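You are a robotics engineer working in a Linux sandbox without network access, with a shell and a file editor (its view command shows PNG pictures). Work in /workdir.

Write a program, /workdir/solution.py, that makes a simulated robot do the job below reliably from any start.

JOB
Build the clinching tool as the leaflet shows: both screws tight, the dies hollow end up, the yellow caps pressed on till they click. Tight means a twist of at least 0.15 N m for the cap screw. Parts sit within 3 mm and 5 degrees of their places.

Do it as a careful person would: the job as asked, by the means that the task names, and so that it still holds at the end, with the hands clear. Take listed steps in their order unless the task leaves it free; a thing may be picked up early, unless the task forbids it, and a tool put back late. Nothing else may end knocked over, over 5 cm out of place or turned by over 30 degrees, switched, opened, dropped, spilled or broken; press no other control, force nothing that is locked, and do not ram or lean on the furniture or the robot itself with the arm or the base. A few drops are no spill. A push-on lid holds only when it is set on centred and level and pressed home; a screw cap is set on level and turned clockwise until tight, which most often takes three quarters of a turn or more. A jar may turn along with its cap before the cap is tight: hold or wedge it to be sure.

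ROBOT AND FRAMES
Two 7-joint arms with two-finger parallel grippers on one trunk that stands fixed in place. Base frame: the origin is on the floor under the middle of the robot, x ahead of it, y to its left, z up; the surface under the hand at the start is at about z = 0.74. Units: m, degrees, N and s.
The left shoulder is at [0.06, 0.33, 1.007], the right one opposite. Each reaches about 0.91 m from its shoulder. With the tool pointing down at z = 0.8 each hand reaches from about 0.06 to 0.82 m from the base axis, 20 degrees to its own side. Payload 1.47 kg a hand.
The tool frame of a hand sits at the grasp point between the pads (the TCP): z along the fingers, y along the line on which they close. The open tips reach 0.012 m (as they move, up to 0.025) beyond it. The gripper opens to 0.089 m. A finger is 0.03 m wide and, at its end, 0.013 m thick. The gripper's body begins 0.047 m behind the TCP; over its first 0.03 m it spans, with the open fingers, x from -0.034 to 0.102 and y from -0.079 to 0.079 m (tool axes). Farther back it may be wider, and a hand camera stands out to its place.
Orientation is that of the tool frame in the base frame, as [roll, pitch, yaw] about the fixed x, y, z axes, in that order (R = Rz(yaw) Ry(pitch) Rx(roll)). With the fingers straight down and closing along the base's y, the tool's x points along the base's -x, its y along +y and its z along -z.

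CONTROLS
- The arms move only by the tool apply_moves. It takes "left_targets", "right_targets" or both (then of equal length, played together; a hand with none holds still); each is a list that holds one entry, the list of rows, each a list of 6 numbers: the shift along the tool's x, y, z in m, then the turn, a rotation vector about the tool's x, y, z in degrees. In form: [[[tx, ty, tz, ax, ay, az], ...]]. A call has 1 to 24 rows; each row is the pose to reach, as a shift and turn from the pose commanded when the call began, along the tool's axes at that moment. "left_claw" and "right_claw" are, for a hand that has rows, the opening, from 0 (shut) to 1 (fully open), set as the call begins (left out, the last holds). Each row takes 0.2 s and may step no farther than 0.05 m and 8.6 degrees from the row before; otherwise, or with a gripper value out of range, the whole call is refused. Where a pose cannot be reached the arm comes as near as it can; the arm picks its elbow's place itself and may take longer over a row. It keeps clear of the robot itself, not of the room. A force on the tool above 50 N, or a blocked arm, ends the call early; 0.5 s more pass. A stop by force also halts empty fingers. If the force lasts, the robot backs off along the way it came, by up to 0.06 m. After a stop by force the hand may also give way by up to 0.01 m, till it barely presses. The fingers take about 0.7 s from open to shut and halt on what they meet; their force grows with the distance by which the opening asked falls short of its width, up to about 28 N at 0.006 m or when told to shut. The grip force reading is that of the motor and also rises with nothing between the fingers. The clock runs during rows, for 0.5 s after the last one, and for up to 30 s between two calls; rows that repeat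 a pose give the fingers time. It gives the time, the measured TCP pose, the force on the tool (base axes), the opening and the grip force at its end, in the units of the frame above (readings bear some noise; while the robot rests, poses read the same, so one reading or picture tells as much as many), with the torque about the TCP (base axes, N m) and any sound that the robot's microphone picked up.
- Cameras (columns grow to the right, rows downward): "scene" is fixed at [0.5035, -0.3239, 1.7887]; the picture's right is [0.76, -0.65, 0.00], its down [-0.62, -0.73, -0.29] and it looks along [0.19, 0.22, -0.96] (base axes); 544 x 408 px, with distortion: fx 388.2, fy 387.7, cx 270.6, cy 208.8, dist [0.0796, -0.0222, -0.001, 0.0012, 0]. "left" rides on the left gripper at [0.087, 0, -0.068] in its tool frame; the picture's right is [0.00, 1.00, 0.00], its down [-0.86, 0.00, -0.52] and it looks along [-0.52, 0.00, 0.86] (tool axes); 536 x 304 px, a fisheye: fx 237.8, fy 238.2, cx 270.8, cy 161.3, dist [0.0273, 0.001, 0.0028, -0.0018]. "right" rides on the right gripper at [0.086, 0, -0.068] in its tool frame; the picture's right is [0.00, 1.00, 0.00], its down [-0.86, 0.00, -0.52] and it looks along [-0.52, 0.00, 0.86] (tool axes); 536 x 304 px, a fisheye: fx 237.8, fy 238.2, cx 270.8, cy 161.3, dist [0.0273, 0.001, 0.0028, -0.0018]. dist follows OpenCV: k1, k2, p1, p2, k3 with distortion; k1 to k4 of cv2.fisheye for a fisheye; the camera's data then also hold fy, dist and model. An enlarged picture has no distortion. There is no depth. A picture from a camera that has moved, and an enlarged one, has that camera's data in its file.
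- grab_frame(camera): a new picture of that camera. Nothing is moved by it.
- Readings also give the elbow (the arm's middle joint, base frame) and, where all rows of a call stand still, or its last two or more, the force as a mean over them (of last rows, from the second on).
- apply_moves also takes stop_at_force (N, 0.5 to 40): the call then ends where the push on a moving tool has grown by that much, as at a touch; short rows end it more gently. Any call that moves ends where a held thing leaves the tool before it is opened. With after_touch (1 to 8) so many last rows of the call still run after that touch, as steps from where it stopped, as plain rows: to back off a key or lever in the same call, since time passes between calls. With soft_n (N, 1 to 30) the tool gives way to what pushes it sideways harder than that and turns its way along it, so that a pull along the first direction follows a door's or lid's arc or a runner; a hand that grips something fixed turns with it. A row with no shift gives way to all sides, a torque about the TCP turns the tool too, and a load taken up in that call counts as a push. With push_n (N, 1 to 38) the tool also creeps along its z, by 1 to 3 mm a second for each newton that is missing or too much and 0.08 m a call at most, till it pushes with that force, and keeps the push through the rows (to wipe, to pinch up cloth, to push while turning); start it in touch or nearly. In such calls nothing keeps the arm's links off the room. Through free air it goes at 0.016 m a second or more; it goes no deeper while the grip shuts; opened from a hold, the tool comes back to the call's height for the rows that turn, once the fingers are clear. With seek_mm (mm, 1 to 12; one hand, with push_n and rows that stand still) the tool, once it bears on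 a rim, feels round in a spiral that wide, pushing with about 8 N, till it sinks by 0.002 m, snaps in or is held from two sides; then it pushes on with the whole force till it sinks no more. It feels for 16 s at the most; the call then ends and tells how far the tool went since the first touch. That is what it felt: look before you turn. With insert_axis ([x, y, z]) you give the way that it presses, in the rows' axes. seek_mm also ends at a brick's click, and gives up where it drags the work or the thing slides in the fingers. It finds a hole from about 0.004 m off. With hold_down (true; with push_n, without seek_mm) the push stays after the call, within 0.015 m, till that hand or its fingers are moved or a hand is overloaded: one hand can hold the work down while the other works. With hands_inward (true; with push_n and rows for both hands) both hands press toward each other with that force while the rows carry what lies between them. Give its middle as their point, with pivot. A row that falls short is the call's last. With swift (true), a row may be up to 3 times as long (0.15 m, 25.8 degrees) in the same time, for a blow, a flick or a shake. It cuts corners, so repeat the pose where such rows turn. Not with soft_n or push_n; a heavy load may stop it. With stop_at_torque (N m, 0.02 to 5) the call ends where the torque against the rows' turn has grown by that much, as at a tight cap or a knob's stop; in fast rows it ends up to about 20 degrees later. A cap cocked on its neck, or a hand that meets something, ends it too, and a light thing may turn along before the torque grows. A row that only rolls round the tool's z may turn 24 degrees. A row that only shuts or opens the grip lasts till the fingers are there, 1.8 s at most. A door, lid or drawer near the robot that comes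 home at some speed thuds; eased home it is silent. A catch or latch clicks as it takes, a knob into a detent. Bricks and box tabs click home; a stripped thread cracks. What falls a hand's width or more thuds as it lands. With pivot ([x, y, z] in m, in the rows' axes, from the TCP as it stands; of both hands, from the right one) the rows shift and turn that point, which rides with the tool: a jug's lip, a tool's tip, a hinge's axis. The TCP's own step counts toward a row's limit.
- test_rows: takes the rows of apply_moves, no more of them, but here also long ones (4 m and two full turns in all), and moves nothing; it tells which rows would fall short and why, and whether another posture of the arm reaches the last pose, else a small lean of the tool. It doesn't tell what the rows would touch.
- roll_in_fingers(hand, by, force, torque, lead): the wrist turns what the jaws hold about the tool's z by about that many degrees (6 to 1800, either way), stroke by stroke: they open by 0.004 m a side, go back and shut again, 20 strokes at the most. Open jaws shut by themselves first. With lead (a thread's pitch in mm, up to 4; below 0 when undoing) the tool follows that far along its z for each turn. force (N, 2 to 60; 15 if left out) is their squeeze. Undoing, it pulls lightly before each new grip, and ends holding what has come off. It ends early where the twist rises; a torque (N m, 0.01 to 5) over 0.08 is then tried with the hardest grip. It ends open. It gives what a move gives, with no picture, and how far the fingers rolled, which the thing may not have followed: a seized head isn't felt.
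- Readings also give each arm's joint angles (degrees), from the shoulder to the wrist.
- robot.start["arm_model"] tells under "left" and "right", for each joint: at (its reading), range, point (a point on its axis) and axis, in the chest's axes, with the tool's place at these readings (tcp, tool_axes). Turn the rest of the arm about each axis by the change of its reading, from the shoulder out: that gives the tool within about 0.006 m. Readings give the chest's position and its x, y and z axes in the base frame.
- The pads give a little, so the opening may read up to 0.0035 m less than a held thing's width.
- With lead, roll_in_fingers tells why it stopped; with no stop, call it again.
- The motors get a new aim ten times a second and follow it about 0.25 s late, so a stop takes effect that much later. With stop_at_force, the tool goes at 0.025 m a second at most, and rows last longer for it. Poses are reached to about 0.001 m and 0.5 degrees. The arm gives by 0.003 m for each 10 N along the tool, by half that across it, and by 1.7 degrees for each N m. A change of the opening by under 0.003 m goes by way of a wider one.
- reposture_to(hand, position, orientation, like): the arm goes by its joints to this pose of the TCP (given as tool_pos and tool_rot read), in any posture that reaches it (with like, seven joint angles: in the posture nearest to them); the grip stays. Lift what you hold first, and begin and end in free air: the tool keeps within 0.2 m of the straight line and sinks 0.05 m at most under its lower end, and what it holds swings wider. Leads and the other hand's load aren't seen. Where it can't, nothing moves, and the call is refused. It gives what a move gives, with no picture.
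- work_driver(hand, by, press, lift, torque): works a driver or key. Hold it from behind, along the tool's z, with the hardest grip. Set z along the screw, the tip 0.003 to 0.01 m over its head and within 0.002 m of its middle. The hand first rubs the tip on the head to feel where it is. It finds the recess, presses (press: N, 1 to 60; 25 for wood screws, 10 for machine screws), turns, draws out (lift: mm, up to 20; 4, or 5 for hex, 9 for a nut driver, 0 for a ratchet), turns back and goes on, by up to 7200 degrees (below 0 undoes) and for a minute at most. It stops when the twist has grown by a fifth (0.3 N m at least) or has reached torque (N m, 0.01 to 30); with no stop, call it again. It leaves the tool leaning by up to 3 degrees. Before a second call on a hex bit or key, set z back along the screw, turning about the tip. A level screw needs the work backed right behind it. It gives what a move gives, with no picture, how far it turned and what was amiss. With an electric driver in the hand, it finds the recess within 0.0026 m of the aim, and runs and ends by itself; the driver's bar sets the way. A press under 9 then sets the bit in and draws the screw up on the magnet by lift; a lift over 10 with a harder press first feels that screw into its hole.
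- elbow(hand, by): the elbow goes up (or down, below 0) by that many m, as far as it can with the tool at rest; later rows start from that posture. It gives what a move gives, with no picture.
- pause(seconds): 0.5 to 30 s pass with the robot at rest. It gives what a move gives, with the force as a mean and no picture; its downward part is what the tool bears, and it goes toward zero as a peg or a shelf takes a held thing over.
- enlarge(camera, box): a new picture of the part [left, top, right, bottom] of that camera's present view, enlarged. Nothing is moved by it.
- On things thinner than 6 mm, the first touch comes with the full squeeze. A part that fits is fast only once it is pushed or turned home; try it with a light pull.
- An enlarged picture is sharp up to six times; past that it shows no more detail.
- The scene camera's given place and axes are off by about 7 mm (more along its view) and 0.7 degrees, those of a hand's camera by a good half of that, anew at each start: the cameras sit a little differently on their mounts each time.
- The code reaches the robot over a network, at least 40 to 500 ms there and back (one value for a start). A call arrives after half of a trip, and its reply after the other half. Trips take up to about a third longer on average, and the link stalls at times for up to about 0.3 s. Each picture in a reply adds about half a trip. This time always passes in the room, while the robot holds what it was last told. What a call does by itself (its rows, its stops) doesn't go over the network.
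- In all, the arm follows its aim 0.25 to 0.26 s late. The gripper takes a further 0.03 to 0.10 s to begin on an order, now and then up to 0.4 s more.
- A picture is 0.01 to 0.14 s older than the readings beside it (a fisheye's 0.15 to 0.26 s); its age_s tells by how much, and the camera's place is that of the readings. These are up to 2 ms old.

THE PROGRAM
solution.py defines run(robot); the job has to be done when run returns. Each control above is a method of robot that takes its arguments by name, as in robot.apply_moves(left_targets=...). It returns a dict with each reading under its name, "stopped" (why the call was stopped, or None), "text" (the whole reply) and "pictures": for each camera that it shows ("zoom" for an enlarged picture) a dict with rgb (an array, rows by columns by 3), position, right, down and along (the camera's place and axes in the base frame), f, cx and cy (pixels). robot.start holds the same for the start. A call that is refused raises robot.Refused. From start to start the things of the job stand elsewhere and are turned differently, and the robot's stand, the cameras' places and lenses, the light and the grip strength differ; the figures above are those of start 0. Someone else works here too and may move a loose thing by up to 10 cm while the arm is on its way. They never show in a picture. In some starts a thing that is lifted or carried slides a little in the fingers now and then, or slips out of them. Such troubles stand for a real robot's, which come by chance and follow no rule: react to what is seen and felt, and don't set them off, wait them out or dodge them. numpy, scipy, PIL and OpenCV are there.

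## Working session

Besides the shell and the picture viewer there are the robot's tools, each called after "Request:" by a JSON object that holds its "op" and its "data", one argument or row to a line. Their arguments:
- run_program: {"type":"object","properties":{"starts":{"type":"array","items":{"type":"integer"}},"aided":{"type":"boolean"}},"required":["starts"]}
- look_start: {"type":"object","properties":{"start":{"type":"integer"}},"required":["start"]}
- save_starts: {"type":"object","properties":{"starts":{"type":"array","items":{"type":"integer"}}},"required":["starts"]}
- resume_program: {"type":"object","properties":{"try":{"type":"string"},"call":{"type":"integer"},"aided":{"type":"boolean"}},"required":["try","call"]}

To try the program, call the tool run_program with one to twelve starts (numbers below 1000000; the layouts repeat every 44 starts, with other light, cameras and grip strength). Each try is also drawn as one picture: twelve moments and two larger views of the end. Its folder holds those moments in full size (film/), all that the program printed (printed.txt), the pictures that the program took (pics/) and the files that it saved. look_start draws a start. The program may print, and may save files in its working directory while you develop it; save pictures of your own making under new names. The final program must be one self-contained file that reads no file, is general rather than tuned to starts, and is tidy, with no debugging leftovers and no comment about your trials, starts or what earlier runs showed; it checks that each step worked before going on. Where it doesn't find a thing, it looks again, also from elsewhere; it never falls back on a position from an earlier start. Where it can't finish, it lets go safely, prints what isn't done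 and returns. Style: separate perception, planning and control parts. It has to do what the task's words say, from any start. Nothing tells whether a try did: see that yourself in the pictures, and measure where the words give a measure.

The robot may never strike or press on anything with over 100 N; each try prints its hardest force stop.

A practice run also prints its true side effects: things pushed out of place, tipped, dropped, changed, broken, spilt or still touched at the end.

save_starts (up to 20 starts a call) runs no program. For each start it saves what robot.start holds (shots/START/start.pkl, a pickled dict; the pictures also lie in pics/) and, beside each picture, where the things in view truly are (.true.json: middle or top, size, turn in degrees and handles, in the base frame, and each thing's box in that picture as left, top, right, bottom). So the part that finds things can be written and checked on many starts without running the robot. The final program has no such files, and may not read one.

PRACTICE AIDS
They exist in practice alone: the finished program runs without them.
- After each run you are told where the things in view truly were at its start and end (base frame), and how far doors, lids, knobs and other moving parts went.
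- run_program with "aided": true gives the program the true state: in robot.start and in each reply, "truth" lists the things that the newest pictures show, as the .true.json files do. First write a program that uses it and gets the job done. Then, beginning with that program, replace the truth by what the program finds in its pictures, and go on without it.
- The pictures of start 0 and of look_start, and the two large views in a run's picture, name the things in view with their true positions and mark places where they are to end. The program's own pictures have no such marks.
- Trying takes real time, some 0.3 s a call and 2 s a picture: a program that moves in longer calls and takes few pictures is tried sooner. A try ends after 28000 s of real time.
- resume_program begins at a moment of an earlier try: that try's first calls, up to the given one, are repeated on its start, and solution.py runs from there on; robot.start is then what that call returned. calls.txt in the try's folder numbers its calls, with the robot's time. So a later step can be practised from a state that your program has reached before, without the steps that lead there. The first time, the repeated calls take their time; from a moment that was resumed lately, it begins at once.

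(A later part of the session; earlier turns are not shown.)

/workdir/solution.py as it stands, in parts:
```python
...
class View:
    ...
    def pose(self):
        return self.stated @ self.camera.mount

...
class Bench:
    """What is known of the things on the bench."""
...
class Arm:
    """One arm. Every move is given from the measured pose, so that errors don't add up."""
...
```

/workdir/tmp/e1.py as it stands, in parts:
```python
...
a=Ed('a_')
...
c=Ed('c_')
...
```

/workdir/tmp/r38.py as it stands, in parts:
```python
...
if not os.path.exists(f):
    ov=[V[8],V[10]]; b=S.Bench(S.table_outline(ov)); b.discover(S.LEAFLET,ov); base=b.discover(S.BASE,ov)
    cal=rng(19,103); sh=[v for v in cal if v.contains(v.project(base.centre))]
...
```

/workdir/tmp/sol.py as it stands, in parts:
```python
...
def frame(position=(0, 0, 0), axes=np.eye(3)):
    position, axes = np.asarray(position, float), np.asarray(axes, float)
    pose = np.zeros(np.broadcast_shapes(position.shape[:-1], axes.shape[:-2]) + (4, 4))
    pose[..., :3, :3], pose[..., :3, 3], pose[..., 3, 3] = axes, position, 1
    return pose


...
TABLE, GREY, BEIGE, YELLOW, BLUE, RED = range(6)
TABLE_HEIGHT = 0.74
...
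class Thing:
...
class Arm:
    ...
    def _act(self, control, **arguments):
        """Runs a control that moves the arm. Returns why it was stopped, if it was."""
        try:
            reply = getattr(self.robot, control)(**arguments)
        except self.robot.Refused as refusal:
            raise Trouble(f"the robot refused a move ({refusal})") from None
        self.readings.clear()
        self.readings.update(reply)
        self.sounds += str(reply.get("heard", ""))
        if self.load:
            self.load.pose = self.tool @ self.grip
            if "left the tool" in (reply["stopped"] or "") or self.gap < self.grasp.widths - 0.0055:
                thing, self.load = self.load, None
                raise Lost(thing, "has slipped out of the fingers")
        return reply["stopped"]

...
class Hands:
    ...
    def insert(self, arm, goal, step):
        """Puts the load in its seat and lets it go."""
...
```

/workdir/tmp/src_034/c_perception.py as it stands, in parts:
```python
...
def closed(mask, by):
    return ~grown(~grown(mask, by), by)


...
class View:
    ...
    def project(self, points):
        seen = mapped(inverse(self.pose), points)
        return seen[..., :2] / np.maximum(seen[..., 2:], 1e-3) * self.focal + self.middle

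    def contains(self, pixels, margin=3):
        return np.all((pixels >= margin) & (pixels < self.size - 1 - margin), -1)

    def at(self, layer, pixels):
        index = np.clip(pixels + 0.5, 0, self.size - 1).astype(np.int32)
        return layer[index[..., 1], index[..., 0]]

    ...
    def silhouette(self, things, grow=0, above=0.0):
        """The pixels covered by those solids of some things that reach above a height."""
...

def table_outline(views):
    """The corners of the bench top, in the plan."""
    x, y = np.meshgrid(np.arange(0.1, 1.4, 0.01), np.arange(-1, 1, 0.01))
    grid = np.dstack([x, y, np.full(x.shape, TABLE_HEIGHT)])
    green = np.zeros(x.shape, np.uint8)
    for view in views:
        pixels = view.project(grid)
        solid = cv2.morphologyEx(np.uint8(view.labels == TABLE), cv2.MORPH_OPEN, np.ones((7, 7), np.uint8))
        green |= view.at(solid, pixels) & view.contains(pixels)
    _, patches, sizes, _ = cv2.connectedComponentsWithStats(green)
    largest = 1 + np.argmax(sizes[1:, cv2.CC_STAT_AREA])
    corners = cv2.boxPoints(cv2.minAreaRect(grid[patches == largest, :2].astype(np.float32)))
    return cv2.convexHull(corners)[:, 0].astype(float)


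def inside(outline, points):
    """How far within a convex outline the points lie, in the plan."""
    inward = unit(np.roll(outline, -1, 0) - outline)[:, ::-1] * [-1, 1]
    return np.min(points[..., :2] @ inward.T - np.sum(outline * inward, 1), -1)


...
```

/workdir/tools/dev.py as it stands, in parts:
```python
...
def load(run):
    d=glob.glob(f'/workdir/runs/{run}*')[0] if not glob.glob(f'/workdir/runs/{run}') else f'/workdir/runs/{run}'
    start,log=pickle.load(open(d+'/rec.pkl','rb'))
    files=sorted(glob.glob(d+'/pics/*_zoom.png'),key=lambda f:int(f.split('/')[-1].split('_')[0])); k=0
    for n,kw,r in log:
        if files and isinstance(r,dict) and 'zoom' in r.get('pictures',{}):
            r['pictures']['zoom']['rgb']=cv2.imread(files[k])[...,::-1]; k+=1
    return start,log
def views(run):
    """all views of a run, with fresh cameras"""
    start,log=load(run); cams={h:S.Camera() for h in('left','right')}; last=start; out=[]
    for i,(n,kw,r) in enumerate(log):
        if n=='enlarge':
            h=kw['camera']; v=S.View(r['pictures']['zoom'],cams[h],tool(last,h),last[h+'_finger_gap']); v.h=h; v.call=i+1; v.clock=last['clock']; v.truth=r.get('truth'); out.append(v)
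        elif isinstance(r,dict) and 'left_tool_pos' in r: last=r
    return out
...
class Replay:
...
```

```bash
cd /workdir && sed -n 1,391p src/e_planning.py
```

```text
# ======================================================================================
# Planning: where a hand can go, how it takes hold of a thing, and from where it looks
# ======================================================================================

JAW_PLAY = 0.006            # between an open pad and the thing
HEADROOM = 0.02
MOST_LEAN, MOST_SPIN = 56, 140


class Relief:
    """The heights of the bench and its things on a grid. What is above it can be lowered straight to there."""

    CELL, CORNER, SIZE = 0.002, (0.0, -1.2), (700, 1200)

    def __init__(self, things):
        self.things = things
        self.height = np.full(self.SIZE, TABLE_HEIGHT, np.float32)
        self._widened = {}
        for thing in things:
            low = np.maximum(self._cell(thing.hull.min(0) - self.CELL), 0)
            high = np.add(self._cell(thing.hull.max(0) + self.CELL), 1)
            window = self.height[low[0]:high[0], low[1]:high[1]]
            plan = (np.indices(window.shape).reshape(2, -1).T + low) * self.CELL + self.CORNER
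            back, sky = inverse(thing.pose), thing.centre + 1000 * UP
            for solid in thing.kind.shape.solids:
                enter, leave = solid.crossing(mapped(back, np.pad(plan, [(0, 0), (0, 1)])), mapped(back, sky), -0.0002)
                np.maximum(window, np.where(leave > enter, leave * sky[2], 0).reshape(window.shape), out=window)

    def _cell(self, points):
        return [((points[..., k] - self.CORNER[k]) / self.CELL + 0.5).astype(np.int32) for k in (0, 1)]

    def _under(self, grid, points):
        row, column = self._cell(points)
        return grid.take(row * self.SIZE[1] + column, mode="clip")

    def lift(self, points, margin):
        """By how much each set of points must rise to clear all that is within a margin beside it."""
        if margin not in self._widened:
            disc = cv2.getStructuringElement(cv2.MORPH_ELLIPSE, (2 * round(margin / self.CELL) + 1,) * 2)
            self._widened[margin] = cv2.dilate(self.height, disc)
        return np.max(self._under(self._widened[margin], points) - points[..., 2], -1)

    def free_radius(self, spots):
        distance = cv2.distanceTransform(np.uint8(self.height < TABLE_HEIGHT + 0.001), cv2.DIST_L2, 5)
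        return self._under(distance, spots) * self.CELL


@lru_cache(maxsize=None)
def probes(width):
    """Points on a gripper that is open for a width: on its pads, on its knuckles and on the rest."""
    gap = min(width + 2 * JAW_PLAY, FULL_GAP)
    boxes = gripper(gap)
    pads = np.concatenate([box.creases(0.004)[:, 0] for box in boxes[:2]])
    pads = pads[pads[:, 2] > fingertip(gap) - 0.025] + (fingertip(width) - fingertip(gap)) * UP
    knuckles, body = (np.concatenate([part(spacing)[:, 0] for box in group for part in (box.creases, box.skin)])
                      for group, spacing in ((boxes[:4], 0.012), (boxes[4:], 0.024)))
    return pads, knuckles[knuckles[:, 2] < fingertip(gap) - 0.02], body


class Reach:
    """What one arm can reach with its elbow up."""

    def __init__(self, shoulder):
        self.shoulder = shoulder
        self.refused = []           # poses of the tool that the robot said it would fall short of

    def wrist(self, tools):
        """Where the wrist joint is, and how far the hand is spun from pointing its camera outward."""
        along = z_axis(tools)
        back = origin(tools) - 0.247 * along
        outward = unit((back - self.shoulder) * [1, 1, 0])
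        outward = unit(outward - along * np.sum(outward * along, -1, keepdims=True))
        return back - 0.076 * outward, heading(np.einsum("...i,...ij->...j", outward, axes(tools)))

    def strain(self, tools, rise=0.0):
        """How awkward poses are, also when raised somewhat; infinite where they are out of reach."""
        wrist, spin = self.wrist(tools)
        lean = angle(z_axis(tools), -UP)
        spans = np.stack([np.linalg.norm(wrist + up * UP - self.shoulder, axis=-1) for up in (0, rise)])
        near, far = spans.min(0), spans.max(0)
        stretch = np.maximum(far - 0.59, 0) + np.maximum(0.2 - near, 0)
        cost = (lean / 30) ** 2 + 0.4 * (spin / 100) ** 2 + stretch / 0.04
        possible = (lean < MOST_LEAN) & (abs(spin) < MOST_SPIN) & (near > 0.115) & (far < 0.634)
        for pose in self.refused:
            alike = np.einsum("...ij,ij->...", axes(tools), axes(pose)) > 1 + 2 * np.cos(np.radians(25))
            possible &= ~alike | (np.linalg.norm(origin(tools) - origin(pose), axis=-1) > 0.1)
        return np.where(possible, cost, np.inf)

    def bulk(self, tools, width):
        """Points on the gripper's body and under the wrist."""
        housing = np.concatenate([0.055 * circle(0.055, 0.025) - 0.03 * UP, 0.03 * circle(0.03, 0.025) - 0.06 * UP])
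        return np.concatenate([mapped(tools, probes(width)[2]), self.wrist(tools)[0][..., None, :] + housing], -2)

    def course(self, start, end):
        """Poses on an arc round the shoulder, a row apart, that keep the hand's spin within its range."""
        def polar(tool):
            offset = origin(tool) - self.shoulder
            local = axes(turn("z", -heading(offset)) @ tool)
            lean = swing(-UP, local[:, 2])
            spin = heading(rotation(-lean) @ local[:, 0])
            return np.r_[heading(offset), np.hypot(*offset[:2]), tool[2, 3], spin, lean]

        def poses(count):
            values = np.linspace(polar(start), polar(end), count + 1)
            local = frame(values[:, 1:3] @ [[1, 0, 0], [0, 0, 1]], rotation(values[:, 4:])) @ turn("z", values[:, 3])
            return shifted(turn("z", values[:, 0]) @ local @ turn("x", 180), self.shoulder * [1, 1, 0])

        fine = poses(40)
        return poses(max(1, int(np.ceil(40 * rows_needed(fine[:-1], fine[1:]).max()))))

    def flight(self, relief, start, end, width, load):
        """A course that keeps above everything. The load is a cloud of points in the tool's axes."""
        poses = self.course(start, end)
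        points = np.concatenate([self.bulk(poses, width), mapped(poses, np.concatenate([*probes(width)[:2], load]))], 1)
        lifts = relief.lift(points, 0.026)
        for thing in relief.things:
            if thing.loose:     # it may have been moved since it was seen
                near = np.linalg.norm((points - thing.centre)[..., :2], axis=-1) < 0.1 + thing.kind.shape.radius / 2
                lifts = np.maximum(lifts, np.max(np.where(near, thing.hull[:, 2].max() - points[..., 2] - 0.01, -1), 1))
        needed = poses[:, 2, 3] + np.maximum(lifts + HEADROOM, 0)
        poses[:, 2, 3] = np.minimum(np.maximum.accumulate(needed), np.maximum.accumulate(needed[::-1])[::-1])
        return np.concatenate([poses, end[None]])


def rows_needed(start, end, stride=0.042, sweep=7.6):
    turned = np.linalg.norm(rotation_vector(axes(inverse(start) @ end)), axis=-1)
    return np.maximum(np.linalg.norm(origin(end) - origin(start), axis=-1) / stride, turned / sweep)


SIGHT = unit(np.array([-0.37, 0.0, 0.93]))      # the middle of the camera's view past the open fingers


def viewpoints(reach, relief, start, point, distance, direction=-UP, spin=None):
    """Poses for a look at a point, roughly along a direction, with their costs; the best first."""
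    spins, tilts, ranges = combinations(np.arange(-120, 121, 20), np.arange(-40, 56, 8), [1, 1.2, 1.45])
    tools = turn("z", heading(point - reach.shoulder) + spins) @ turn("x", 180) @ turn("y", tilts)
    sight = axes(tools) @ SIGHT
    tools = shifted(tools, point - distance * ranges[:, None] * sight - axes(tools) @ CAMERA_PLACE)
    points = np.concatenate([reach.bulk(tools, FULL_GAP), mapped(tools, probes(FULL_GAP)[0])], 1)
    cost = 0.5 * reach.strain(tools) + angle(sight, direction) / 12 + 4 * (ranges - 1)
    cost += rows_needed(start, tools) / 25 if spin is None else abs(spins - spin) / 25
    cost[relief.lift(points, 0.026) > -HEADROOM] = np.inf
    return [(cost[i], tools[i]) for i in np.argsort(cost) if np.isfinite(cost[i])]


@dataclass
class Grasps:
    """Ways to hold a kind of thing, one per row."""
    tools: np.ndarray           # the tool's pose in the thing's axes
    widths: np.ndarray
    bearings: np.ndarray        # how long a stretch of it lies well within the pads
    levers: np.ndarray          # from the middle of that stretch to the centre of gravity, in the tool's axes

    def __getitem__(self, index):
        return Grasps(self.tools[index], self.widths[index], self.bearings[index], self.levers[index])


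@lru_cache(maxsize=None)
def grasps_of(kind):
    found = []
    cloud = kind.shape.cloud[::len(kind.shape.cloud) // 500 + 1].astype(np.float32)
    for hold in kind.holds:
        tip, length = fingertip(hold.width), hold.top - hold.bottom
        heights = hold.bottom + length * ticks(length, max(0.004, length / 7))
        pitch, height, across, depth = combinations(np.arange(-170, 181, 10), heights,
                                                    [-0.011, -0.005, 0, 0.005, 0.011], [0.003, 0.006, 0.0095])
        tools = frame(np.outer(height, UP)) @ turn("y", pitch) @ turn("x", 180)
        tools = tools @ frame(np.c_[-across, 0 * across, depth - tip])
        line = mapped(inverse(tools), np.outer(hold.bottom + length * ticks(length, 0.001), UP))
        off_middle = abs(line - (tip - PAD_LENGTH / 2) * UP)
        within = np.minimum(PAD_WIDTH / 2 - off_middle[..., 0], PAD_LENGTH / 2 - off_middle[..., 2])
        share = np.clip(within / 0.004, 0, 1)
        bearings = share.mean(1) * length * (2 if hold.flat else 1)
        middles = np.sum(share[..., None] * line, 1) / share.sum(1, keepdims=True)
        for base in hold.frames:
            back = inverse(base @ tools)
            x, y, z = np.moveaxis(mapped(back.astype(np.float32), cloud), -1, 0)
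            in_a_finger = (abs(y) > hold.width / 2 + 0.001) & (abs(x) < PAD_WIDTH / 2 + 0.003) & (z < tip + 0.003)
            keep = ~np.any(in_a_finger | (z < -0.038), 1) & (bearings > 0.0024)
            levers = mapped(back, kind.balance * UP) - middles
            found.append([(base @ tools)[keep], np.full(keep.sum(), hold.width), bearings[keep], levers[keep]])
    return Grasps(*map(np.concatenate, zip(*found)))


def twins(kind, pose):
    """The poses in which a thing looks the same and that differ for a hand."""
    if kind.period:
        return pose @ turn("z", np.arange(0, 360, kind.period))
    if abs(z_axis(pose)[2]) > 0.9:
        return pose @ turn("z", np.arange(0, 360, 30))
    return pose @ turn("z", heading(axes(pose).T @ UP) + np.array([0, 180]))


def grasp_costs(reach, relief, kind, grasps, poses, rise, slack=0.0):
    """The cost of each grasp (rows) on a thing in each of some poses (columns); infinite where it won't do."""
    costs = np.full((len(grasps.widths), len(poses)), np.inf)
    upright = z_axis(grasps.tools) @ poses[:, 2, :3].T < -np.cos(np.radians(MOST_LEAN))
    for width in np.unique(grasps.widths):
        pads, knuckles, _ = probes(width)
        for pairs in batches(np.argwhere(upright & (grasps.widths == width)[:, None]), 400):
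            some = grasps[pairs[:, 0]]
            tools = poses[pairs[:, 1]] @ some.tools
            torque = kind.weight * np.sum(np.cross(some.levers, [0, 1, 0]) * tools[:, 2, :3], 1)
            lift = relief.lift(mapped(tools, pads), 0.002)
            cost = reach.strain(tools, rise) + (torque / (6 * some.bearings)) ** 2 + 2 * tools[:, 2, 1] ** 2
            cost += np.where(lift < slack - 0.0012, 400 * np.maximum(lift + 0.004, 0), np.inf)
            live = np.isfinite(cost)
            fingers, bulk = mapped(tools[live], knuckles), reach.bulk(tools[live], width)
            tight = np.maximum(relief.lift(fingers, 0.004), relief.lift(bulk, 0.012)) > slack - 0.004
            close = np.maximum(relief.lift(fingers, 0.012), relief.lift(bulk, 0.026)) > -0.01
            costs[tuple(pairs[live].T)] = np.where(tight, np.inf, cost[live] + close)
    return costs


def holding_costs(grasps):
    """Firm grasps with the thing on the tool's axis cost least."""
    off_axis = abs(origin(inverse(grasps.tools))[:, 0]) * z_axis(grasps.tools)[:, 2] ** 8
    return 0.012 / np.minimum(grasps.bearings, 0.03) + 25 * off_axis


def staging_poses(reaches, relief, outline, thing, rolls):
    """Poses on free spots of the bench in which a thing may be set down."""
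    spots = np.column_stack(combinations(np.arange(0.25, 0.9, 0.02), np.arange(-0.7, 0.7, 0.02), 0))
    room = np.minimum(relief.free_radius(spots), inside(outline, spots) - 0.02) - thing.kind.shape.radius
    spots, room = spots[room > 0.015], room[room > 0.015]
    if not len(spots):
        return
    distances = np.stack([np.linalg.norm((spots - reach.shoulder)[:, :2], axis=1) for reach in reaches])
    stretch = (np.maximum(abs(distances - 0.5) - 0.08, 0) / 0.07) ** 2
    crowding = 40 * np.maximum(0.1 - room, 0)
    errand = 2 * np.linalg.norm((spots - thing.centre)[:, :2], axis=1)
    for index in sorted({np.argmin(crowding + stretch.sum(0)), *np.argmin(crowding + errand + stretch, 1)}):
        for roll in rolls:
            yaws = np.arange(0, 360 if roll else thing.kind.period or 1, 45)
            yield from shifted(resting(thing.kind, roll, yaws, TABLE_HEIGHT), spots[index])


@dataclass
class Move:
    """A pick and a place by one arm."""
    cost: float
    arm: int = 0
    grasp: Grasps = None
    pick: np.ndarray = None     # the tool's pose
    goal: np.ndarray = None     # the thing's pose at the end
    seated: bool = False        # the goal is its seat, not a stop on the way


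def plan_move(reaches, bench, thing, seat=None, slack=0.0):
    """The next move that takes a thing toward a seat or, without one, out of the way."""
    kind, grasps, relief = thing.kind, grasps_of(thing.kind), Relief(bench.others(thing))
    holding = holding_costs(grasps)

    def end(pose, slack=0.0):
        poses = twins(kind, pose)
        costs = np.stack([grasp_costs(reach, relief, kind, grasps, poses, 0.06, slack) for reach in reaches])
        return costs.min(2), np.int8(costs.argmin(2)), poses

    def cheapest(first, last, seated=False):
        costs = first[0] + last[0] + holding
        best = np.unravel_index(costs.argmin(), costs.shape)
        grasp = grasps[best[1]]
        return Move(costs[best], best[0], grasp, first[2][first[1][best]] @ grasp.tools, last[2][last[1][best]], seated)

    here, stops = end(thing.pose), [] if seat is None else [(end(seat, slack), 0)]
    moves = [cheapest(here, stops[0][0], True) if stops else Move(np.inf)]
    if moves[0].cost > 6 and np.isfinite(here[0]).any():
        rolls = [roll for roll in kind.stages if roll < max(100, tilt(thing.pose))]
        for pose in sorted(staging_poses(reaches, relief, bench.outline, thing, rolls), key=tilt):
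            stage = end(pose)
            onward = tilt(pose) / 30 if seat is None else min(cheapest(stage, stop).cost + rest for stop, rest in stops)
            if tilt(pose) < tilt(thing.pose) - 20:      # any such step toward upright is a gain
                onward = min(onward, 30 + tilt(pose) / 10)
            stops.append((stage, onward + 3))
            moves.append(cheapest(here, stage))
            moves[-1].cost += onward + 3
    return min(moves, key=lambda move: move.cost)


def find_obstacle(reaches, bench, thing, seat, slack):
    """A loose thing that keeps another from being taken to its seat; the other itself if there is none."""
    def distance(other):
        gaps = np.linalg.norm(other.hull[:, None, :2] - np.r_[thing.hull, [origin(seat)]][:, :2], axis=-1)
        return gaps.min()

    near = sorted((other for other in bench.others(thing) if other.loose and other.kind is not KEY), key=distance)
    for count, other in enumerate(near[:4], 1):
        if distance(other) > 0.12:
            break
        if np.isfinite(plan_move(reaches, Bench(bench.outline, bench.others(*near[:count])), thing, seat, slack).cost):
            return other
    return thing


def plan_setting_down(reach, bench, thing, grasp, rolls):
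    """Poses in which a thing that is held can be set down, the best first."""
    relief = Relief(bench.others(thing))
    stages = staging_poses([reach], relief, bench.outline, thing, rolls)
    poses = [twin for pose in stages for twin in twins(thing.kind, pose)]
    costs = grasp_costs(reach, relief, thing.kind, grasp, np.reshape(poses, (-1, 4, 4)), 0.06)[0]
    return [poses[i] for i in np.argsort(costs) if np.isfinite(costs[i])]


def presses_on(thing):
    """Ways to set the shut fingertips on a thing's top, as grasps of no width."""
    cloud = mapped(thing.pose, thing.kind.shape.cloud)
    off_balance = np.linalg.norm((cloud - mapped(thing.pose, thing.kind.balance * UP))[:, :2], axis=1)
    top = cloud[np.argmax(cloud[:, 2] - 0.1 * off_balance)]
    spins, leans = combinations(np.arange(0, 360, 15), [-40, -25, -10, 0, 10, 25, 40])
    edges = np.outer(np.sign(leans), [-0.013, 0, 0]) + fingertip(0) * UP
    tools = frame(top) @ turn("z", spins) @ turn("x", 180) @ turn("y", leans) @ frame(-edges)
    return Grasps(inverse(thing.pose) @ tools, np.zeros(len(tools)), np.ones(len(tools)), np.zeros((len(tools), 3)))


def plan_drag(reaches, bench, thing):
    """A stroke of the fingertips on a thing's top that draws it to where it is easier to grip."""
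    kind, relief, presses = thing.kind, Relief(bench.others(thing)), presses_on(thing)
    cloud, moves = mapped(thing.pose, kind.shape.cloud), [Move(np.inf)]
    for shift in np.concatenate([length * circle(length, 1) for length in (0.02, 0.04, 0.07)]):
        poses = shifted(thing.pose, np.outer(np.linspace(0, 1, 5), shift))
        rubs = relief.lift(mapped(poses, kind.shape.cloud), 0)
        if rubs.max() > max(rubs[0], 0) + 0.002 or inside(bench.outline, cloud + shift).min() < 0.04:
            continue
        costs = np.stack([grasp_costs(reach, relief, kind, presses, poses, 0.04).max(1) for reach in reaches])
        if np.isfinite(costs.min()):
            arm, best = np.unravel_index(costs.argmin(), costs.shape)
            gripping = min(grasp_costs(reach, relief, kind, grasps_of(kind), twins(kind, poses[-1]), 0.06).min()
                           for reach in reaches)
            crowding = np.mean([relief.lift((cloud + shift)[:, None], margin) > 0.003 for margin in (0.012, 0.026)])
            moves.append(Move(costs.min() + min(gripping, 30) + 10 * crowding, arm, presses[best],
                              thing.pose @ presses.tools[best], poses[-1]))
    return min(moves, key=lambda move: move.cost)


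STROKE_STEP = 20


def stroke_costs(reach, relief, grasps, head, least=4):
    """The key's poses round a screw head, clockwise, and the costs (grasp, first pose, length) of strokes."""
    poses = frame(head) @ turn("z", -np.arange(0, 360, STROKE_STEP))
    single = grasp_costs(reach, relief, KEY, grasps, poses, 0.03)
    worst = np.maximum.accumulate(np.stack([np.roll(single, -k, 1) for k in range(13)], -1), -1)
    worst[..., :least] = np.inf
    return poses, worst - 0.15 * np.arange(13)


def plan_key(reaches, bench, key, heads):
    """The arm and the grip on the key's handle with which it can be turned in each of the heads.
    The hand's camera should see the tip past the handle."""
    grasps, relief, poses = grasps_of(KEY), Relief(bench.others(key)), twins(KEY, key.pose)
    grasps = grasps[(grasps.widths == KEY.holds[0].width) & (angle(z_axis(grasps.tools), -UP) < 25)]
    handle, cameras = KEY.shape.solids[1], mapped(grasps.tools, CAMERA_PLACE)
    crossings = [handle.crossing(cameras, height * UP, 0) for height in (0.01, 0.02, 0.03)]
    hidden = [4, 2, 0.5] @ np.array([leave > enter for enter, leave in crossings])
    costs = np.stack([grasp_costs(reach, relief, KEY, grasps, poses, 0.07) + (holding_costs(grasps) + hidden)[:, None]
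                      + sum(stroke_costs(reach, relief, grasps, head)[1].min((1, 2)) for head in heads)[:, None]
                      for reach in reaches])
    arm, grasp, twin = np.unravel_index(costs.argmin(), costs.shape)
    return Move(costs.min(), arm, grasps[grasp], poses[twin] @ grasps.tools[grasp], poses[twin], True)


def aligned(thing, goal):
    """The goal, for a round thing spun so that it takes the least turning to get there."""
    if thing.kind.period:
        return goal
    return frame(origin(goal), rotation(swing(z_axis(thing.pose), z_axis(goal))) @ axes(thing.pose))


def aligned_twin(thing, goal):
    """Of a goal and its twin, the one that is turned most like the thing."""
    return min(twins(thing.kind, goal), key=lambda twin: angle(twin[:3, 0], thing.pose[:3, 0]))


def way_in(tool):
    """The direction in which an open hand comes down on a thing: downward, but along the pads."""
    return unit(tool[:3, 1] * tool[2, 1] - UP)


def stand_off(tool, grasp, thing, relief, headroom=0.025):
    """The pose over a grasp at which the open pads are above the thing and all that is near them.
    Pads that are under an overhang of the thing come and go along the tool's axis."""
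    pads, back, way = mapped(tool, probes(grasp.widths)[0]), inverse(thing.pose), way_in(tool)
    if thing.kind.shape.hides(mapped(back, pads), mapped(back, origin(tool) - way)).any():
        way = z_axis(tool) / -tool[2, 2]
    return shifted(tool, -way * (max(relief.lift(pads, 0.014), 0.03) + headroom))


def jaw_gap(grasp):
    return grasp.widths + 2 * JAW_PLAY
```

```bash
cd /workdir && cat tools/tail.py; for r in runs/02[5689]* runs/03[0-2]*; do n=$(grep -c "slipped" $r/printed.txt); [ "$n" != 0 ] && { echo "== $r"; grep -E "TROUBLE|discover" $r/trace.txt | awk '$1>125' | cut -c1-110 | awk '{ $2=""; print}' | sed 's/discover //; s/out of the fingers//' | tr '\n' ';' | cut -c1-900; echo; } ; done 2>&1 | head -60
```

```text
# ---- development tail ----
import pickle as _pickle, traceback as _tb, time as _time
class _Rec:
    def __init__(s, robot):
        s._r=robot; s.start=robot.start; s.Refused=robot.Refused; s.log=[]; s.clock=0
    def __getattr__(s,name):
        f=getattr(s._r,name)
        def call(**kw):
            try: r=f(**kw)
            except s.Refused as e:
                s.log.append((name,kw,str(e))); raise
            q={k:v for k,v in r.items() if k!='pictures'}
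            s.clock=r.get('clock',s.clock)
            if r.get('pictures'): q['pictures']={c:{k:v for k,v in p.items() if k!='rgb'} for c,p in r['pictures'].items()}
            s.log.append((name,kw,q))
            return r
        return call
_run=run
def run(robot):
    global REC
    REC=_Rec(robot)
    try: (_dev if '_dev' in globals() else _run)(REC)
    except Exception: _tb.print_exc(file=__import__('sys').stdout)
    finally: _pickle.dump((robot.start,REC.log),open('rec.pkl','wb'))
== runs/025_start1
129  cap screw [0.6004 0.4038 0.7553] T35 q0.70;200  TROUBLE the cap screw has slipped ;215  cap screw [0.5226 0.2469 0.7465] T90 q0.63 [18.3s];229  cap screw [0.5222 0.2467 0.7468] T91 q0.59 [12.1s];262  TROUBLE the cap screw has slipped ;278  cap screw [0.6227 0.3016 0.7457] T83 q0.56 [21.0s];292  cap screw [0.6226 0.3018 0.7457] T83 q0.60 [11.6s];711  TROUBLE the yellow cap could not be gripped;726  yellow cap [ 0.3007 -0.1099 0.7498] T0 q0.88;

== runs/025_start14
556  TROUBLE the yellow cap has slipped ;571  yellow cap [ 0.4064 -0.1546 0.7498] T180 q0.89 [4.4s];585  yellow cap [ 0.4066 -0.1548 0.7498] T180 q0.87;608  yellow cap [ 0.4083 -0.1903 0.7498] T180 q0.91 [3.3s];634  yellow cap [ 0.3425 -0.2055 0.7498] T180 q0.90;654  yellow cap [ 0.3265 -0.1699 0.7498] T180 q0.85;674  yellow cap [ 0.3443 -0.2045 0.7498] T180 q0.89;694  yellow cap [ 0.3599 -0.1921 0.7498] T180 q0.83 [3.0s];714  yellow cap [ 0.3775 -0.1967 0.7498] T180 q0.80 [3.6s];734  yellow cap [ 0.362 -0.1947 0.7498] T180 q0.90 [3.7s];742  TROUBLE no good grip on the yellow cap was found;759  yellow cap [ 0.3329 -0.1346 0.7498] T180 q0.86;780  yellow cap [ 0.3614 -0.1951 0.7497] T180 q0.86;801  yellow cap [ 0.3327 -0.1363 0.7498] T180 q0.90;822  yellow cap [ 0.361 -0.1947 0.7498] T180 q0.89;842  yellow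 cap [ 0.3418 -0.1994 0.7498] T180 q0.86;862  yellow cap [ 0.3336 -0.1832 0.7498] T18

== runs/025_start19
177  TROUBLE the die block is not home;194  die block [0.5701 0.0017 0.7734] T0 q0.90;578  TROUBLE the spring has slipped ;592  spring [ 0.5432 -0.2835 0.7552] T90 q0.64 [3.4s];606  spring [ 0.5431 -0.2835 0.7552] T90 q0.52 [9.0s];

== runs/025_start9
202  die none [29.8s];223  die none [8.4s];288  die none [19.4s];301  cap screw [0.249 0.3563 0.745 ] T83 q0.39 [15.0s];324  die [0.3561 0.3138 0.755 ] T180 q0.82;340  cap screw none [15.6s];356  die [0.3561 0.3128 0.755 ] T0 q0.72;374  cap screw none [14.9s];390  cap screw [0.5294 0.2396 0.7457] T83 q0.47 [22.5s];404  cap screw [0.5299 0.2401 0.7448] T79 q0.58 [10.8s];475  TROUBLE the cap screw has slipped ;490  cap screw [0.5792 0.0543 0.7457] T83 q0.40 [19.6s];502  cap screw [0.5788 0.0543 0.7457] T83 q0.49 [9.4s];542  TROUBLE the cap screw has slipped ;556  cap screw [0.4436 0.1251 0.7484] T80 q0.43 [17.6s];570  cap screw [0.4441 0.1241 0.7475] T79 q0.73 [4.4s];596  cap screw [0.4414 0.1324 0.7504] T94 q0.70 [3.4s];617  cap screw [0.4539 0.1568 0.7457] T83 q0.64 [3.3s];627  TROUBLE the cap screw could not be gripped;643  cap screw [0.4442 0.1597 0.7457] T83 q0.56 [17.5s];657  cap scr

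== runs/026_start46
178  yellow cap [0.582 0.4298 0.7497] T0 q0.84;206  die [0.5379 0.57 0.748 ] T90 q0.71;221  die [0.538 0.5699 0.7473] T89 q0.78;262  yellow cap [ 0.5584 -0.519 0.7497] T0 q0.88;290  cap screw [0.6277 0.2245 0.7457] T83 q0.52 [13.7s];305  cap screw [0.6278 0.2245 0.7457] T83 q0.59 [8.0s];336  yellow cap [ 0.5964 -0.432 0.7498] T180 q0.90;351  yellow cap [ 0.5964 -0.432 0.7497] T180 q0.77;401  die [0.5698 0.5706 0.755 ] T0 q0.87;459  yellow cap [ 0.496 -0.478 0.7498] T180 q0.87 [3.7s];473  yellow cap [ 0.4958 -0.4781 0.7498] T180 q0.81 [3.8s];502  die [0.6565 0.5252 0.748 ] T90 q0.75;516  die [0.6569 0.525 0.748 ] T90 q0.72;542  TROUBLE the cap screw has slipped ;556  cap screw [0.5114 0.497 0.7457] T83 q0.51 [21.4s];571  cap screw [0.5122 0.4982 0.7457] T83 q0.60 [5.9s];621  cap screw [0.4598 0.4833 0.7457] T83 q0.54 [19.3s];635  cap screw [0.4593 0.483 0.7449] T82 q0.54 [12.1s];684  yell

== runs/026_start62
128  cap screw [0.4899 0.3018 0.756 ] T0 q0.78;181  TROUBLE the die block is not home;199  die block [0.4197 0.0017 0.7746] T0 q0.86;241  TROUBLE the die block is not home;259  die block [0.4195 0.0015 0.774 ] T0 q0.87;316  yellow cap [0.6049 0.067 0.7497] T0 q0.86;330  TROUBLE the die has slipped ;344  die [0.4392 0.1843 0.748 ] T90 q0.66;357  die [0.4397 0.1845 0.748 ] T90 q0.69;381  TROUBLE the die has slipped ;396  die [0.4389 0.1871 0.748 ] T90 q0.70;411  die [0.4393 0.1871 0.748 ] T90 q0.68;496  die [0.6656 0.2577 0.748 ] T90 q0.69;509  die [0.666 0.2581 0.7463] T90 q0.69;548  yellow cap [0.6023 0.0564 0.7498] T0 q0.85;581  cap screw [ 0.3647 -0.4804 0.7457] T83 q0.51 [19.7s];593  cap screw [ 0.3652 -0.4792 0.7457] T83 q0.54 [11.0s];622  yellow cap [ 0.5334 -0.5255 0.753 ] T90 q0.84 [4.4s];635  yellow cap [ 0.5336 -0.5254 0.753 ] T90 q0.85 [3.5s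];696  die [0.6756 0.2919 0.748 ] T90

== runs/028_start21
350  TROUBLE the die has slipped ;365  die [0.4346 0.2689 0.748 ] T90 q0.78 [4.2s];377  die [0.4342 0.2691 0.7475] T92 q0.75;397  TROUBLE the die has slipped ;411  die [0.4704 0.2728 0.748 ] T90 q0.71;423  die [0.4701 0.2728 0.748 ] T90 q0.75;477  TROUBLE the die has slipped ;491  die [0.6579 0.2694 0.755 ] T0 q0.89;

== runs/028_start22
130  cap screw [0.4953 0.0457 0.7465] T91 q0.53 [7.8s];204  TROUBLE the cap screw has slipped ;219  cap screw [ 0.6088 -0.0765 0.7457] T83 q0.64 [23.1s];231  cap screw [ 0.6089 -0.0763 0.7457] T83 q0.70;645  TROUBLE the yellow cap has slipped ;660  yellow cap [0.5873 0.0944 0.7498] T180 q0.87 [3.6s];672  yellow cap [0.587 0.0942 0.7498] T180 q0.88 [4.1s];713  yellow cap [ 0.5973 -0.009 0.7527] T88 q0.82;

== runs/029_start47
395  TROUBLE the die has slipped ;409  die [0.4808 0.293 0.755 ] T0 q0.90;420  TROUBLE the die could not be gripped;434  die [0.4833 0.3883 0.755 ] T0 q0.89;

== runs/029_start56
475  TROUBLE the pillar is not in its seat;491  pillar [0.4145 0.2422 0.7648] T73 q0.62 [8.8s];504  pillar [0.4147 0.2422 0.765 ] T73 q0.58 [7.0s];542  TROUBLE the spring has slipped ;556  spring [0.3099 0.0906 0.762 ] T0 q0.86;600  TROUBLE the spring has slipped ;617  spring [ 0.3796 -0.1723 0.7552] T90 q0.65;629  yellow cap [ 0.4334 -0.1614 0.7497] T0 q0.84;641  spring [ 0.3796 -0.1721 0.7552] T90 q0.50 [4.0s];

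== runs/029_start57
215  cap screw [0.3509 0.0981 0.7457] T83 q0.50 [36.2s];229  cap screw [0.3439 0.0961 0.7457] T83 q0.59 [12.3s];562  TROUBLE the die has slipped ;581  die [0.324 0.2939 0.755 ] T0 q0.68;642  TROUBLE the pillar has slipped ;657  pillar [0.2395 0.2567 0.753 ] T96 q0.54 [5.3s];673  pillar [0.2399 0.2568 0.753 ] T96 q0.68;

== runs/029_start71
129  yellow cap [ 0.366 -0.0774 0.7498] T0 q0.92;384  TROUBLE the die has slipped ;398  die [0.3984 0.3695 0.748 ] T90 q0.68;415  die [0.3982 0.3698 0.7472] T89 q0.77;

== runs/030_start44
193  TROUBLE the cap screw has slipped ;208  cap screw [ 0.702 -0.0019 0.7457] T83 q0.44 [10.1s];221  cap screw [ 7.021e-01 -4.000e-04 7.457e-01] T83 q0.54 [6.7s];235  TROUBLE the cap screw could not be gripped;253  cap screw [ 0.6921 -0.0034 0.7457] T83 q0.52 [15.2s];265  cap screw [ 0.6926 -0.0034 0.7457] T83 q0.56 [6.1s];277  TROUBLE the cap screw could not be gripped;294  cap screw [ 0.6822 -0.0042 0.7457] T83 q0.50 [13.4s];307  cap screw [ 0.6826 -0.0041 0.7457] T83 q0.57 [5.8s];

== runs/030_start53
487  TROUBLE the pillar has slipped ;501  pillar [0.4018 0.2592 0.753 ] T96 q0.63 [5.7s];514  pillar [0.4018 0.2594 0.753 ] T96 q0.66;557  TROUBLE the spring has slipped ;573  spring [ 0.3929 -0.1737 0.7552] T90 q0.64;586  spring [ 0.3928 -0.174 0.7552] T90 q0.54 [4.2s];

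== runs/030_start58
639  TROUBLE the punch plate has slipped ;658  punch plate [0.4338 0.2337 0.7659] T36 q0.82 [5.9s];689  TROUBLE the yellow cap is not where it was;705  yellow cap [ 0.4075 -0.1895 0.7498] T0 q0.87;

== runs/030_start60
127  cap screw [0.4779 0.2141 0.756 ] T0 q0.68;525  TROUBLE the yellow cap has slipped ;541  yellow cap [ 0.4676 -0.0336 0.7498] T0 q0.85;

== runs/030_start61
127  die block [0.2964 0.2388 0.749 ] T0 q0.90;398  TROUBLE the die has slipped ;414  die [0.3374 0.2132 0.748 ] T90 q0.71;426  die [0.3376 0.2129 0.748 ] T90 q0.73;501  TROUBLE the die has slipped ;516  die [0.7265 0.494 0.748 ] T90 q0.79;529  die [0.727 0.4952 0.748 ] T90 q0.67;694  TROUBLE the spring has slipped ;709  spring [ 0.6179 -0.2051 0.7561] T92 q0.66;723  spring [ 0.6179 -0.2052 0.7556] T89 q0.60 [4.2s];775  TROUBLE the punch plate has slipped ;790  punch plate [ 0.5458 -0.4517 0.7742] T49 q0.96 [4.0s];801  punch plate [ 0.5474 -0.4602 0.7659] T36 q0.85 [4.1s];

== runs/032_start134
131  cap screw [0.7683 0.2533 0.756 ] T0 q0.78;162  TROUBLE the die block has slipped ;179  die block [0.7541 0.1451 0.749 ] T0 q0.87;585  TROUBLE the spring has slipped ;600  spring [ 0.5054 -0.1612 0.762 ] T0 q0.87;

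== runs/032_start135
200  TROUBLE the cap screw has slipped ;215  cap screw [0.427 0.0958 0.7457] T83 q0.54 [12.8s];227  cap screw [0.427 0.0957 0.7452] T79 q0.64;
```

```bash
cd /workdir && grep -l "cap screw.*T[789][0-9] q" runs/02[0-9]*/trace.txt runs/03*/trace.txt 2>/dev/null | while read f; do d=$(dirname $f); echo "$d drops=$(grep -c 'lets go of loads' $d/solution.py) dev=$(grep -c 'def _dev' $d/solution.py) n=$(grep -c 'discover cap screw.*T[789][0-9] q' $f) last=$(grep 'discover cap screw' $f | tail -1 | awk '{print $1}') pics=$(ls $d/pics | grep -c zoom.png)"; done
cat > tools/snap.py <<'EOF'
"""snap.py RUN UPTO : replays a run with its own program, and saves the state at each search"""
import sys,os,importlib.util,tempfile
exec(open('/workdir/tools/dev.py').read())
run,upto=sys.argv[1],int(sys.argv[2])
os.chdir(tempfile.mkdtemp())
spec=importlib.util.spec_from_file_location('old',f'/workdir/runs/{run}/solution.py'); M=importlib.util.module_from_spec(spec); sys.modules['old']=M; spec.loader.exec_module(M)
R=Replay(run,upto); out=[]; cams={}
_look=M.Arm.look
def look(a,*x,**k):
    v=_look(a,*x,**k); v.call=R.i; cams[a.side]=a.camera; return v
M.Arm.look=look
_d=M.Bench.discover
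def disc(s,kind,views,*h):
    st=dict(kind=kind.name,things=[(t.kind.name,t.pose.copy(),t.fitted) for t in s.things],outline=s.outline,calls=[v.call for v in views],hint=h[0].pose.copy() if h and h[0] else None,
      vacancy=(s.vacancy.kind.name,s.vacancy.pose) if getattr(s,'vacancy',None) else None,mounts={k:c.mount for k,c in cams.items()})
    r=_d(s,kind,views,*h); st['found']=None if r is None else r.pose.copy(); out.append(st); return r
M.Bench.discover=disc
M.pickle=None
try: M.run(R)
except KeyboardInterrupt as e: print(run,e,R.i)
pickle.dump(out,open(f'/workdir/tmp/snap_{run}.pkl','wb'))
EOF
```

```text
runs/021_start13 drops=0 dev=0 n=4 last=120 pics=0
runs/021_start9 drops=0 dev=0 n=2 last=166 pics=0
runs/022_start4 drops=1 dev=0 n=5 last=311 pics=0
runs/022_start5 drops=1 dev=0 n=3 last=320 pics=0
runs/025_start1 drops=0 dev=0 n=4 last=292 pics=110
runs/025_start9 drops=0 dev=0 n=11 last=657 pics=194
runs/026_start46 drops=0 dev=1 n=6 last=635 pics=178
runs/026_start50 drops=0 dev=1 n=4 last=644 pics=182
runs/026_start55 drops=0 dev=1 n=4 last=835 pics=213
runs/026_start62 drops=0 dev=1 n=6 last=959 pics=224
runs/028_start22 drops=0 dev=0 n=4 last=231 pics=115
runs/029_start57 drops=0 dev=0 n=4 last=229 pics=138
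runs/030_start44 drops=0 dev=0 n=6 last=307 pics=131
runs/030_start53 drops=0 dev=0 n=2 last=124 pics=109
runs/030_start66 drops=0 dev=0 n=2 last=114 pics=87
runs/032_start135 drops=0 dev=0 n=2 last=227 pics=91
runs/032_start141 drops=0 dev=0 n=2 last=110 pics=85
runs/032_start145 drops=0 dev=0 n=4 last=127 pics=132ls: cannot access 'runs/021_start13/pics': No such file or directory
ls: cannot access 'runs/021_start9/pics': No such file or directory
ls: cannot access 'runs/022_start4/pics': No such file or directory
ls: cannot access 'runs/022_start5/pics': No such file or directory
```

```bash
cd /workdir && export OMP_NUM_THREADS=1 OPENBLAS_NUM_THREADS=1 && (printf '%s\n' "025_start9 660" "026_start62 962" "025_start1 295" "026_start46 638" "026_start50 647" "026_start55 838" "028_start22 234" "029_start57 232" "030_start44 310" "030_start53 127" "030_start66 117" "032_start135 230" "032_start141 113" "032_start145 130" | xargs -P2 -L1 python3 tools/snap.py) 2>&1 | grep -v "^Trying" | cut -c1-200; ls tmp/snap_*
```

```text
Still running in the background as job /tmp/bash_jobs.1000/c0340c66c925 (pid 23272).
```

```bash
cd /workdir && cat /tmp/bash_jobs.1000/c0340c66c925/stdout; python3 - <<'EOF'
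import pickle,glob,numpy as np
for f in sorted(glob.glob('tmp/snap_*')):
    print(f[9:-4],' | '.join('%d-%d%s %s'%(s['calls'][0],s['calls'][-1],'h' if s['hint'] is not None else '', '-' if s['found'] is None else '%.3f,%.3f T%.0f'%(*s['found'][:2,3],np.degrees(np.arccos(np.clip(s['found'][2,2],-1,1))))) for s in pickle.load(open(f,'rb')) if s['kind']=='cap screw' and s['calls']))
EOF
```

```text
026_start62 diverged at 300: apply_moves vs test_rows 300
025_start9 end 660
025_start1 end 295
026_start46 diverged at 164: test_rows vs apply_moves 164
026_start50 diverged at 187: elbow vs apply_moves 187
026_start55 diverged at 202: apply_moves vs test_rows 202
028_start22 end 234
029_start57 end 232
030_start44 end 310
030_start53 end 127
030_start66 end 117
032_start135 end 230
032_start141 end 113
032_start145 end 130
tmp/snap_025_start1.pkl
tmp/snap_025_start9.pkl
tmp/snap_026_start46.pkl
tmp/snap_026_start50.pkl
tmp/snap_026_start55.pkl
tmp/snap_026_start62.pkl
tmp/snap_028_start22.pkl
tmp/snap_029_start57.pkl
tmp/snap_030_start44.pkl
tmp/snap_030_start53.pkl
tmp/snap_030_start66.pkl
tmp/snap_032_start135.pkl
tmp/snap_032_start141.pkl
tmp/snap_032_start145.pkl
025_start1 15-88 0.502,0.362 T0 | 15-88 0.606,0.395 T35 | 119-129h 0.608,0.398 T35 | 204-215 0.509,0.239 T90 | 220-229h 0.508,0.239 T91 | 266-278 0.638,0.303 T83 | 282-292h 0.638,0.304 T83
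025_start9 15-88 0.735,0.313 T0 | 15-88 0.352,0.320 T17 | 292-301h 0.250,0.372 T83 | 329-340h - | 361-374 - | 379-390 0.543,0.231 T83 | 395-404h 0.543,0.231 T79 | 479-490 0.591,0.044 T83 | 493-502h 0.591,0.044 T83 | 547-556 0.429,0.120 T80 | 561-570h 0.429,0.118 T79 | 586-596h 0.426,0.130 T94 | 607-617h 0.438,0.160 T83 | 631-643 0.429,0.163 T83 | 647-657h 0.429,0.163 T83
026_start46 15-85 0.783,0.323 T0 | 15-85 0.769,0.253 T0
026_start50 15-89 0.660,0.417 T0 | 15-89 0.310,0.196 T0
026_start55 15-86 0.645,0.424 T0 | 15-86 0.575,0.175 T1
026_start62 19-91 0.486,-0.053 T0 | 19-91 0.490,0.301 T0 | 117-128h 0.490,0.302 T0
028_start22 15-91 0.605,0.174 T0 | 15-91 0.481,0.047 T83 | 119-130h 0.479,0.046 T91 | 208-219 0.607,-0.092 T83 | 222-231h 0.607,-0.092 T83
029_start57 15-87 0.323,0.293 T0 | 15-87 0.485,0.105 T83 | 103-111h - | 115-124h 0.486,0.104 T83 | 129-215 0.335,0.097 T83 | 219-229h 0.360,0.098 T83
030_start44 18-95 0.764,0.028 T0 | 18-95 0.888,0.193 T0 | 197-208 0.687,-0.006 T83 | 212-221h 0.687,-0.003 T83 | 241-253 0.677,-0.007 T83 | 257-265h 0.677,-0.007 T83 | 283-294 0.667,-0.007 T83 | 298-307h 0.667,-0.008 T83
030_start53 15-88 0.736,0.313 T0 | 15-88 0.545,0.233 T85 | 116-124h 0.544,0.232 T81
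030_start66 15-90 0.605,0.174 T0 | 15-90 0.480,0.046 T90 | 104-114h 0.479,0.046 T91
032_start135 15-86 0.642,-0.015 T0 | 15-86 0.338,0.085 T0 | 113-123h 0.337,0.085 T0 | 204-215 0.412,0.091 T83 | 218-227h 0.412,0.091 T79
032_start141 15-88 0.736,0.313 T0 | 15-88 0.544,0.231 T83 | 102-110h 0.544,0.232 T80
032_start145 15-87 0.360,0.097 T83 | 15-87 0.505,0.101 T83 | 102-111h 0.359,0.098 T80 | 116-127h 0.485,0.105 T83
```

```bash
cd /workdir && cat tools/ed.py && cat > tools/bench_lib.py <<'EOF'
exec(open('/workdir/tools/dev.py').read())
K={k.name:k for k in (*S.KINDS,S.BASE,S.LEAFLET)}
def cases(run):
    V=views(run); by={v.call:v for v in V}; snaps=pickle.load(open(f'/workdir/tmp/snap_{run}.pkl','rb'))
    for v in V: v.camera.mount=snaps[-1]['mounts'][v.h]
    return V,by,snaps
def bench_of(s,outline=None):
    b=S.Bench(s['outline'] if outline is None else outline,[S.Thing(K[n],p,f) for n,p,f in s['things']])
    if s['vacancy']: b.vacancy=S.Thing(K[s['vacancy'][0]],s['vacancy'][1])
    return b
def stock_views(V,snaps):
    last=next(s for s in snaps if s['kind']=='rack')['calls'][-1]
    return [v for v in V if v.call<=last]
RUNS=[f.split('snap_')[1][:-4] for f in sorted(glob.glob('/workdir/tmp/snap_*'))]
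EOF
python3 - <<'EOF'
import sys; sys.path.insert(0,'/workdir/tools')
s=open('/workdir/src/c_perception.py').read()
a=s.index('def table_outline'); b=s.index('def inside')
s=s[:a]+'''def table_outline(views):
    """The corners of the bench top, in the plan. Dark things that only mirror its green don't count."""
    x, y = np.meshgrid(np.arange(0.1, 1.4, 0.004), np.arange(-1, 1, 0.004))
    grid = np.dstack([x, y, np.full(x.shape, TABLE_HEIGHT)])
    votes = np.zeros(x.shape)
    for view in views:
        pixels, brightness, green = view.project(grid), view.image[..., 1], view.labels == TABLE
        if green.any():
            green &= brightness > 0.5 * np.median(brightness[green])
            counts = view.contains(pixels) & ~view.at(view.silhouette([view.fingers], 6), pixels)
            votes += counts * np.where(view.at(green, pixels), 1, -0.7)
    top = closed(votes <= 0, 4)
    _, patches, sizes, _ = cv2.connectedComponentsWithStats(np.uint8(~top))
    largest = 1 + np.argmax(sizes[1:, cv2.CC_STAT_AREA])
    corners = cv2.boxPoints(cv2.minAreaRect(grid[patches == largest, :2].astype(np.float32)))
    return cv2.convexHull(corners)[:, 0].astype(float)


'''+s[b:]
open('/workdir/src/c_perception.py','w').write(s)
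EOF
cat > tmp/t5.py <<'EOF'
exec(open('/workdir/tools/bench_lib.py').read())
for r in RUNS:
    V,by,sn=cases(r); t0=time.time(); o=S.table_outline(stock_views(V,sn)); dt=time.time()-t0
    for v in V[:2]: v.camera.mount=S.frame()
    o2=S.table_outline(V[:2])
    print(r,'old',np.ptp(sn[-1]['outline'],axis=0).round(3),'first',np.ptp(o2,axis=0).round(3),'new',o.min(0).round(3),o.max(0).round(3),np.ptp(o,axis=0).round(3),'%.1fs'%dt)
EOF
python3 tmp/t5.py
```

```text
class Ed:
    def __init__(s,name):
        import glob; s.p=glob.glob(f'/workdir/src/{name}*')[0]; s.s=open(s.p).read()
    def rep(s,a,b,n=1):
        assert s.s.count(a)>=1 and (n==0 or s.s.count(a)==n),(s.s.count(a),a); s.s=s.s.replace(a,b); s.save(); return s
    def cut(s,a,b,new):
        i=s.s.index(a); j=len(s.s) if b is None else s.s.index(b,i+1); s.s=s.s[:i]+new+s.s[j:]; s.save(); return s
    def save(s): open(s.p,'w').write(s.s)
025_start1 old [0.83 1.31] first [0.791 1.31 ] new [ 0.252 -0.548] [1.032 0.752] [0.78 1.3 ] 0.6s
025_start9 old [0.81 1.31] first [0.802 1.309] new [ 0.252 -0.648] [1.032 0.652] [0.78 1.3 ] 0.6s
026_start46 old [0.79 1.32] first [0.792 1.316] new [ 0.4 -0.6] [1.18 0.7 ] [0.78 1.3 ] 0.6s
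026_start50 old [0.797 1.319] first [0.78 1.3 ] new [ 0.2   -0.498] [0.984 0.811] [0.785 1.309] 0.6s
026_start55 old [0.8  1.32] first [0.792 1.32 ] new [ 0.252 -0.648] [1.028 0.648] [0.776 1.296] 0.6s
026_start62 old [0.81 1.34] first [0.804 1.339] new [ 0.2   -0.652] [0.98  0.648] [0.78 1.3 ] 0.6s
028_start22 old [0.79 1.31] first [0.78 1.3 ] new [ 0.2   -0.648] [0.98  0.652] [0.78 1.3 ] 0.6s
029_start57 old [0.8  1.34] first [0.803 1.334] new [ 0.199 -0.599] [0.982 0.707] [0.782 1.305] 0.7s
030_start44 old [0.79 1.31] first [0.788 1.296] new [ 0.5 -0.8] [1.28 0.5 ] [0.78 1.3 ] 0.6s
030_start53 old [0.82 1.3 ] first [0.783 1.304] new [ 0.252 -0.648] [1.032 0.652] [0.78 1.3 ] 0.6s
030_start66 old [0.79 1.3 ] first [0.78 1.3 ] new [ 0.2   -0.652] [0.984 0.656] [0.784 1.308] 0.6s
032_start135 old [0.79 1.32] first [0.794 1.314] new [ 0.3 -0.6] [1.08 0.7 ] [0.78 1.3 ] 0.6s
032_start141 old [0.8  1.32] first [0.788 1.316] new [ 0.252 -0.648] [1.032 0.652] [0.78 1.3 ] 0.7s
032_start145 old [0.8  1.31] first [0.788 1.313] new [ 0.2 -0.6] [0.98 0.7 ] [0.78 1.3 ] 0.6s
```

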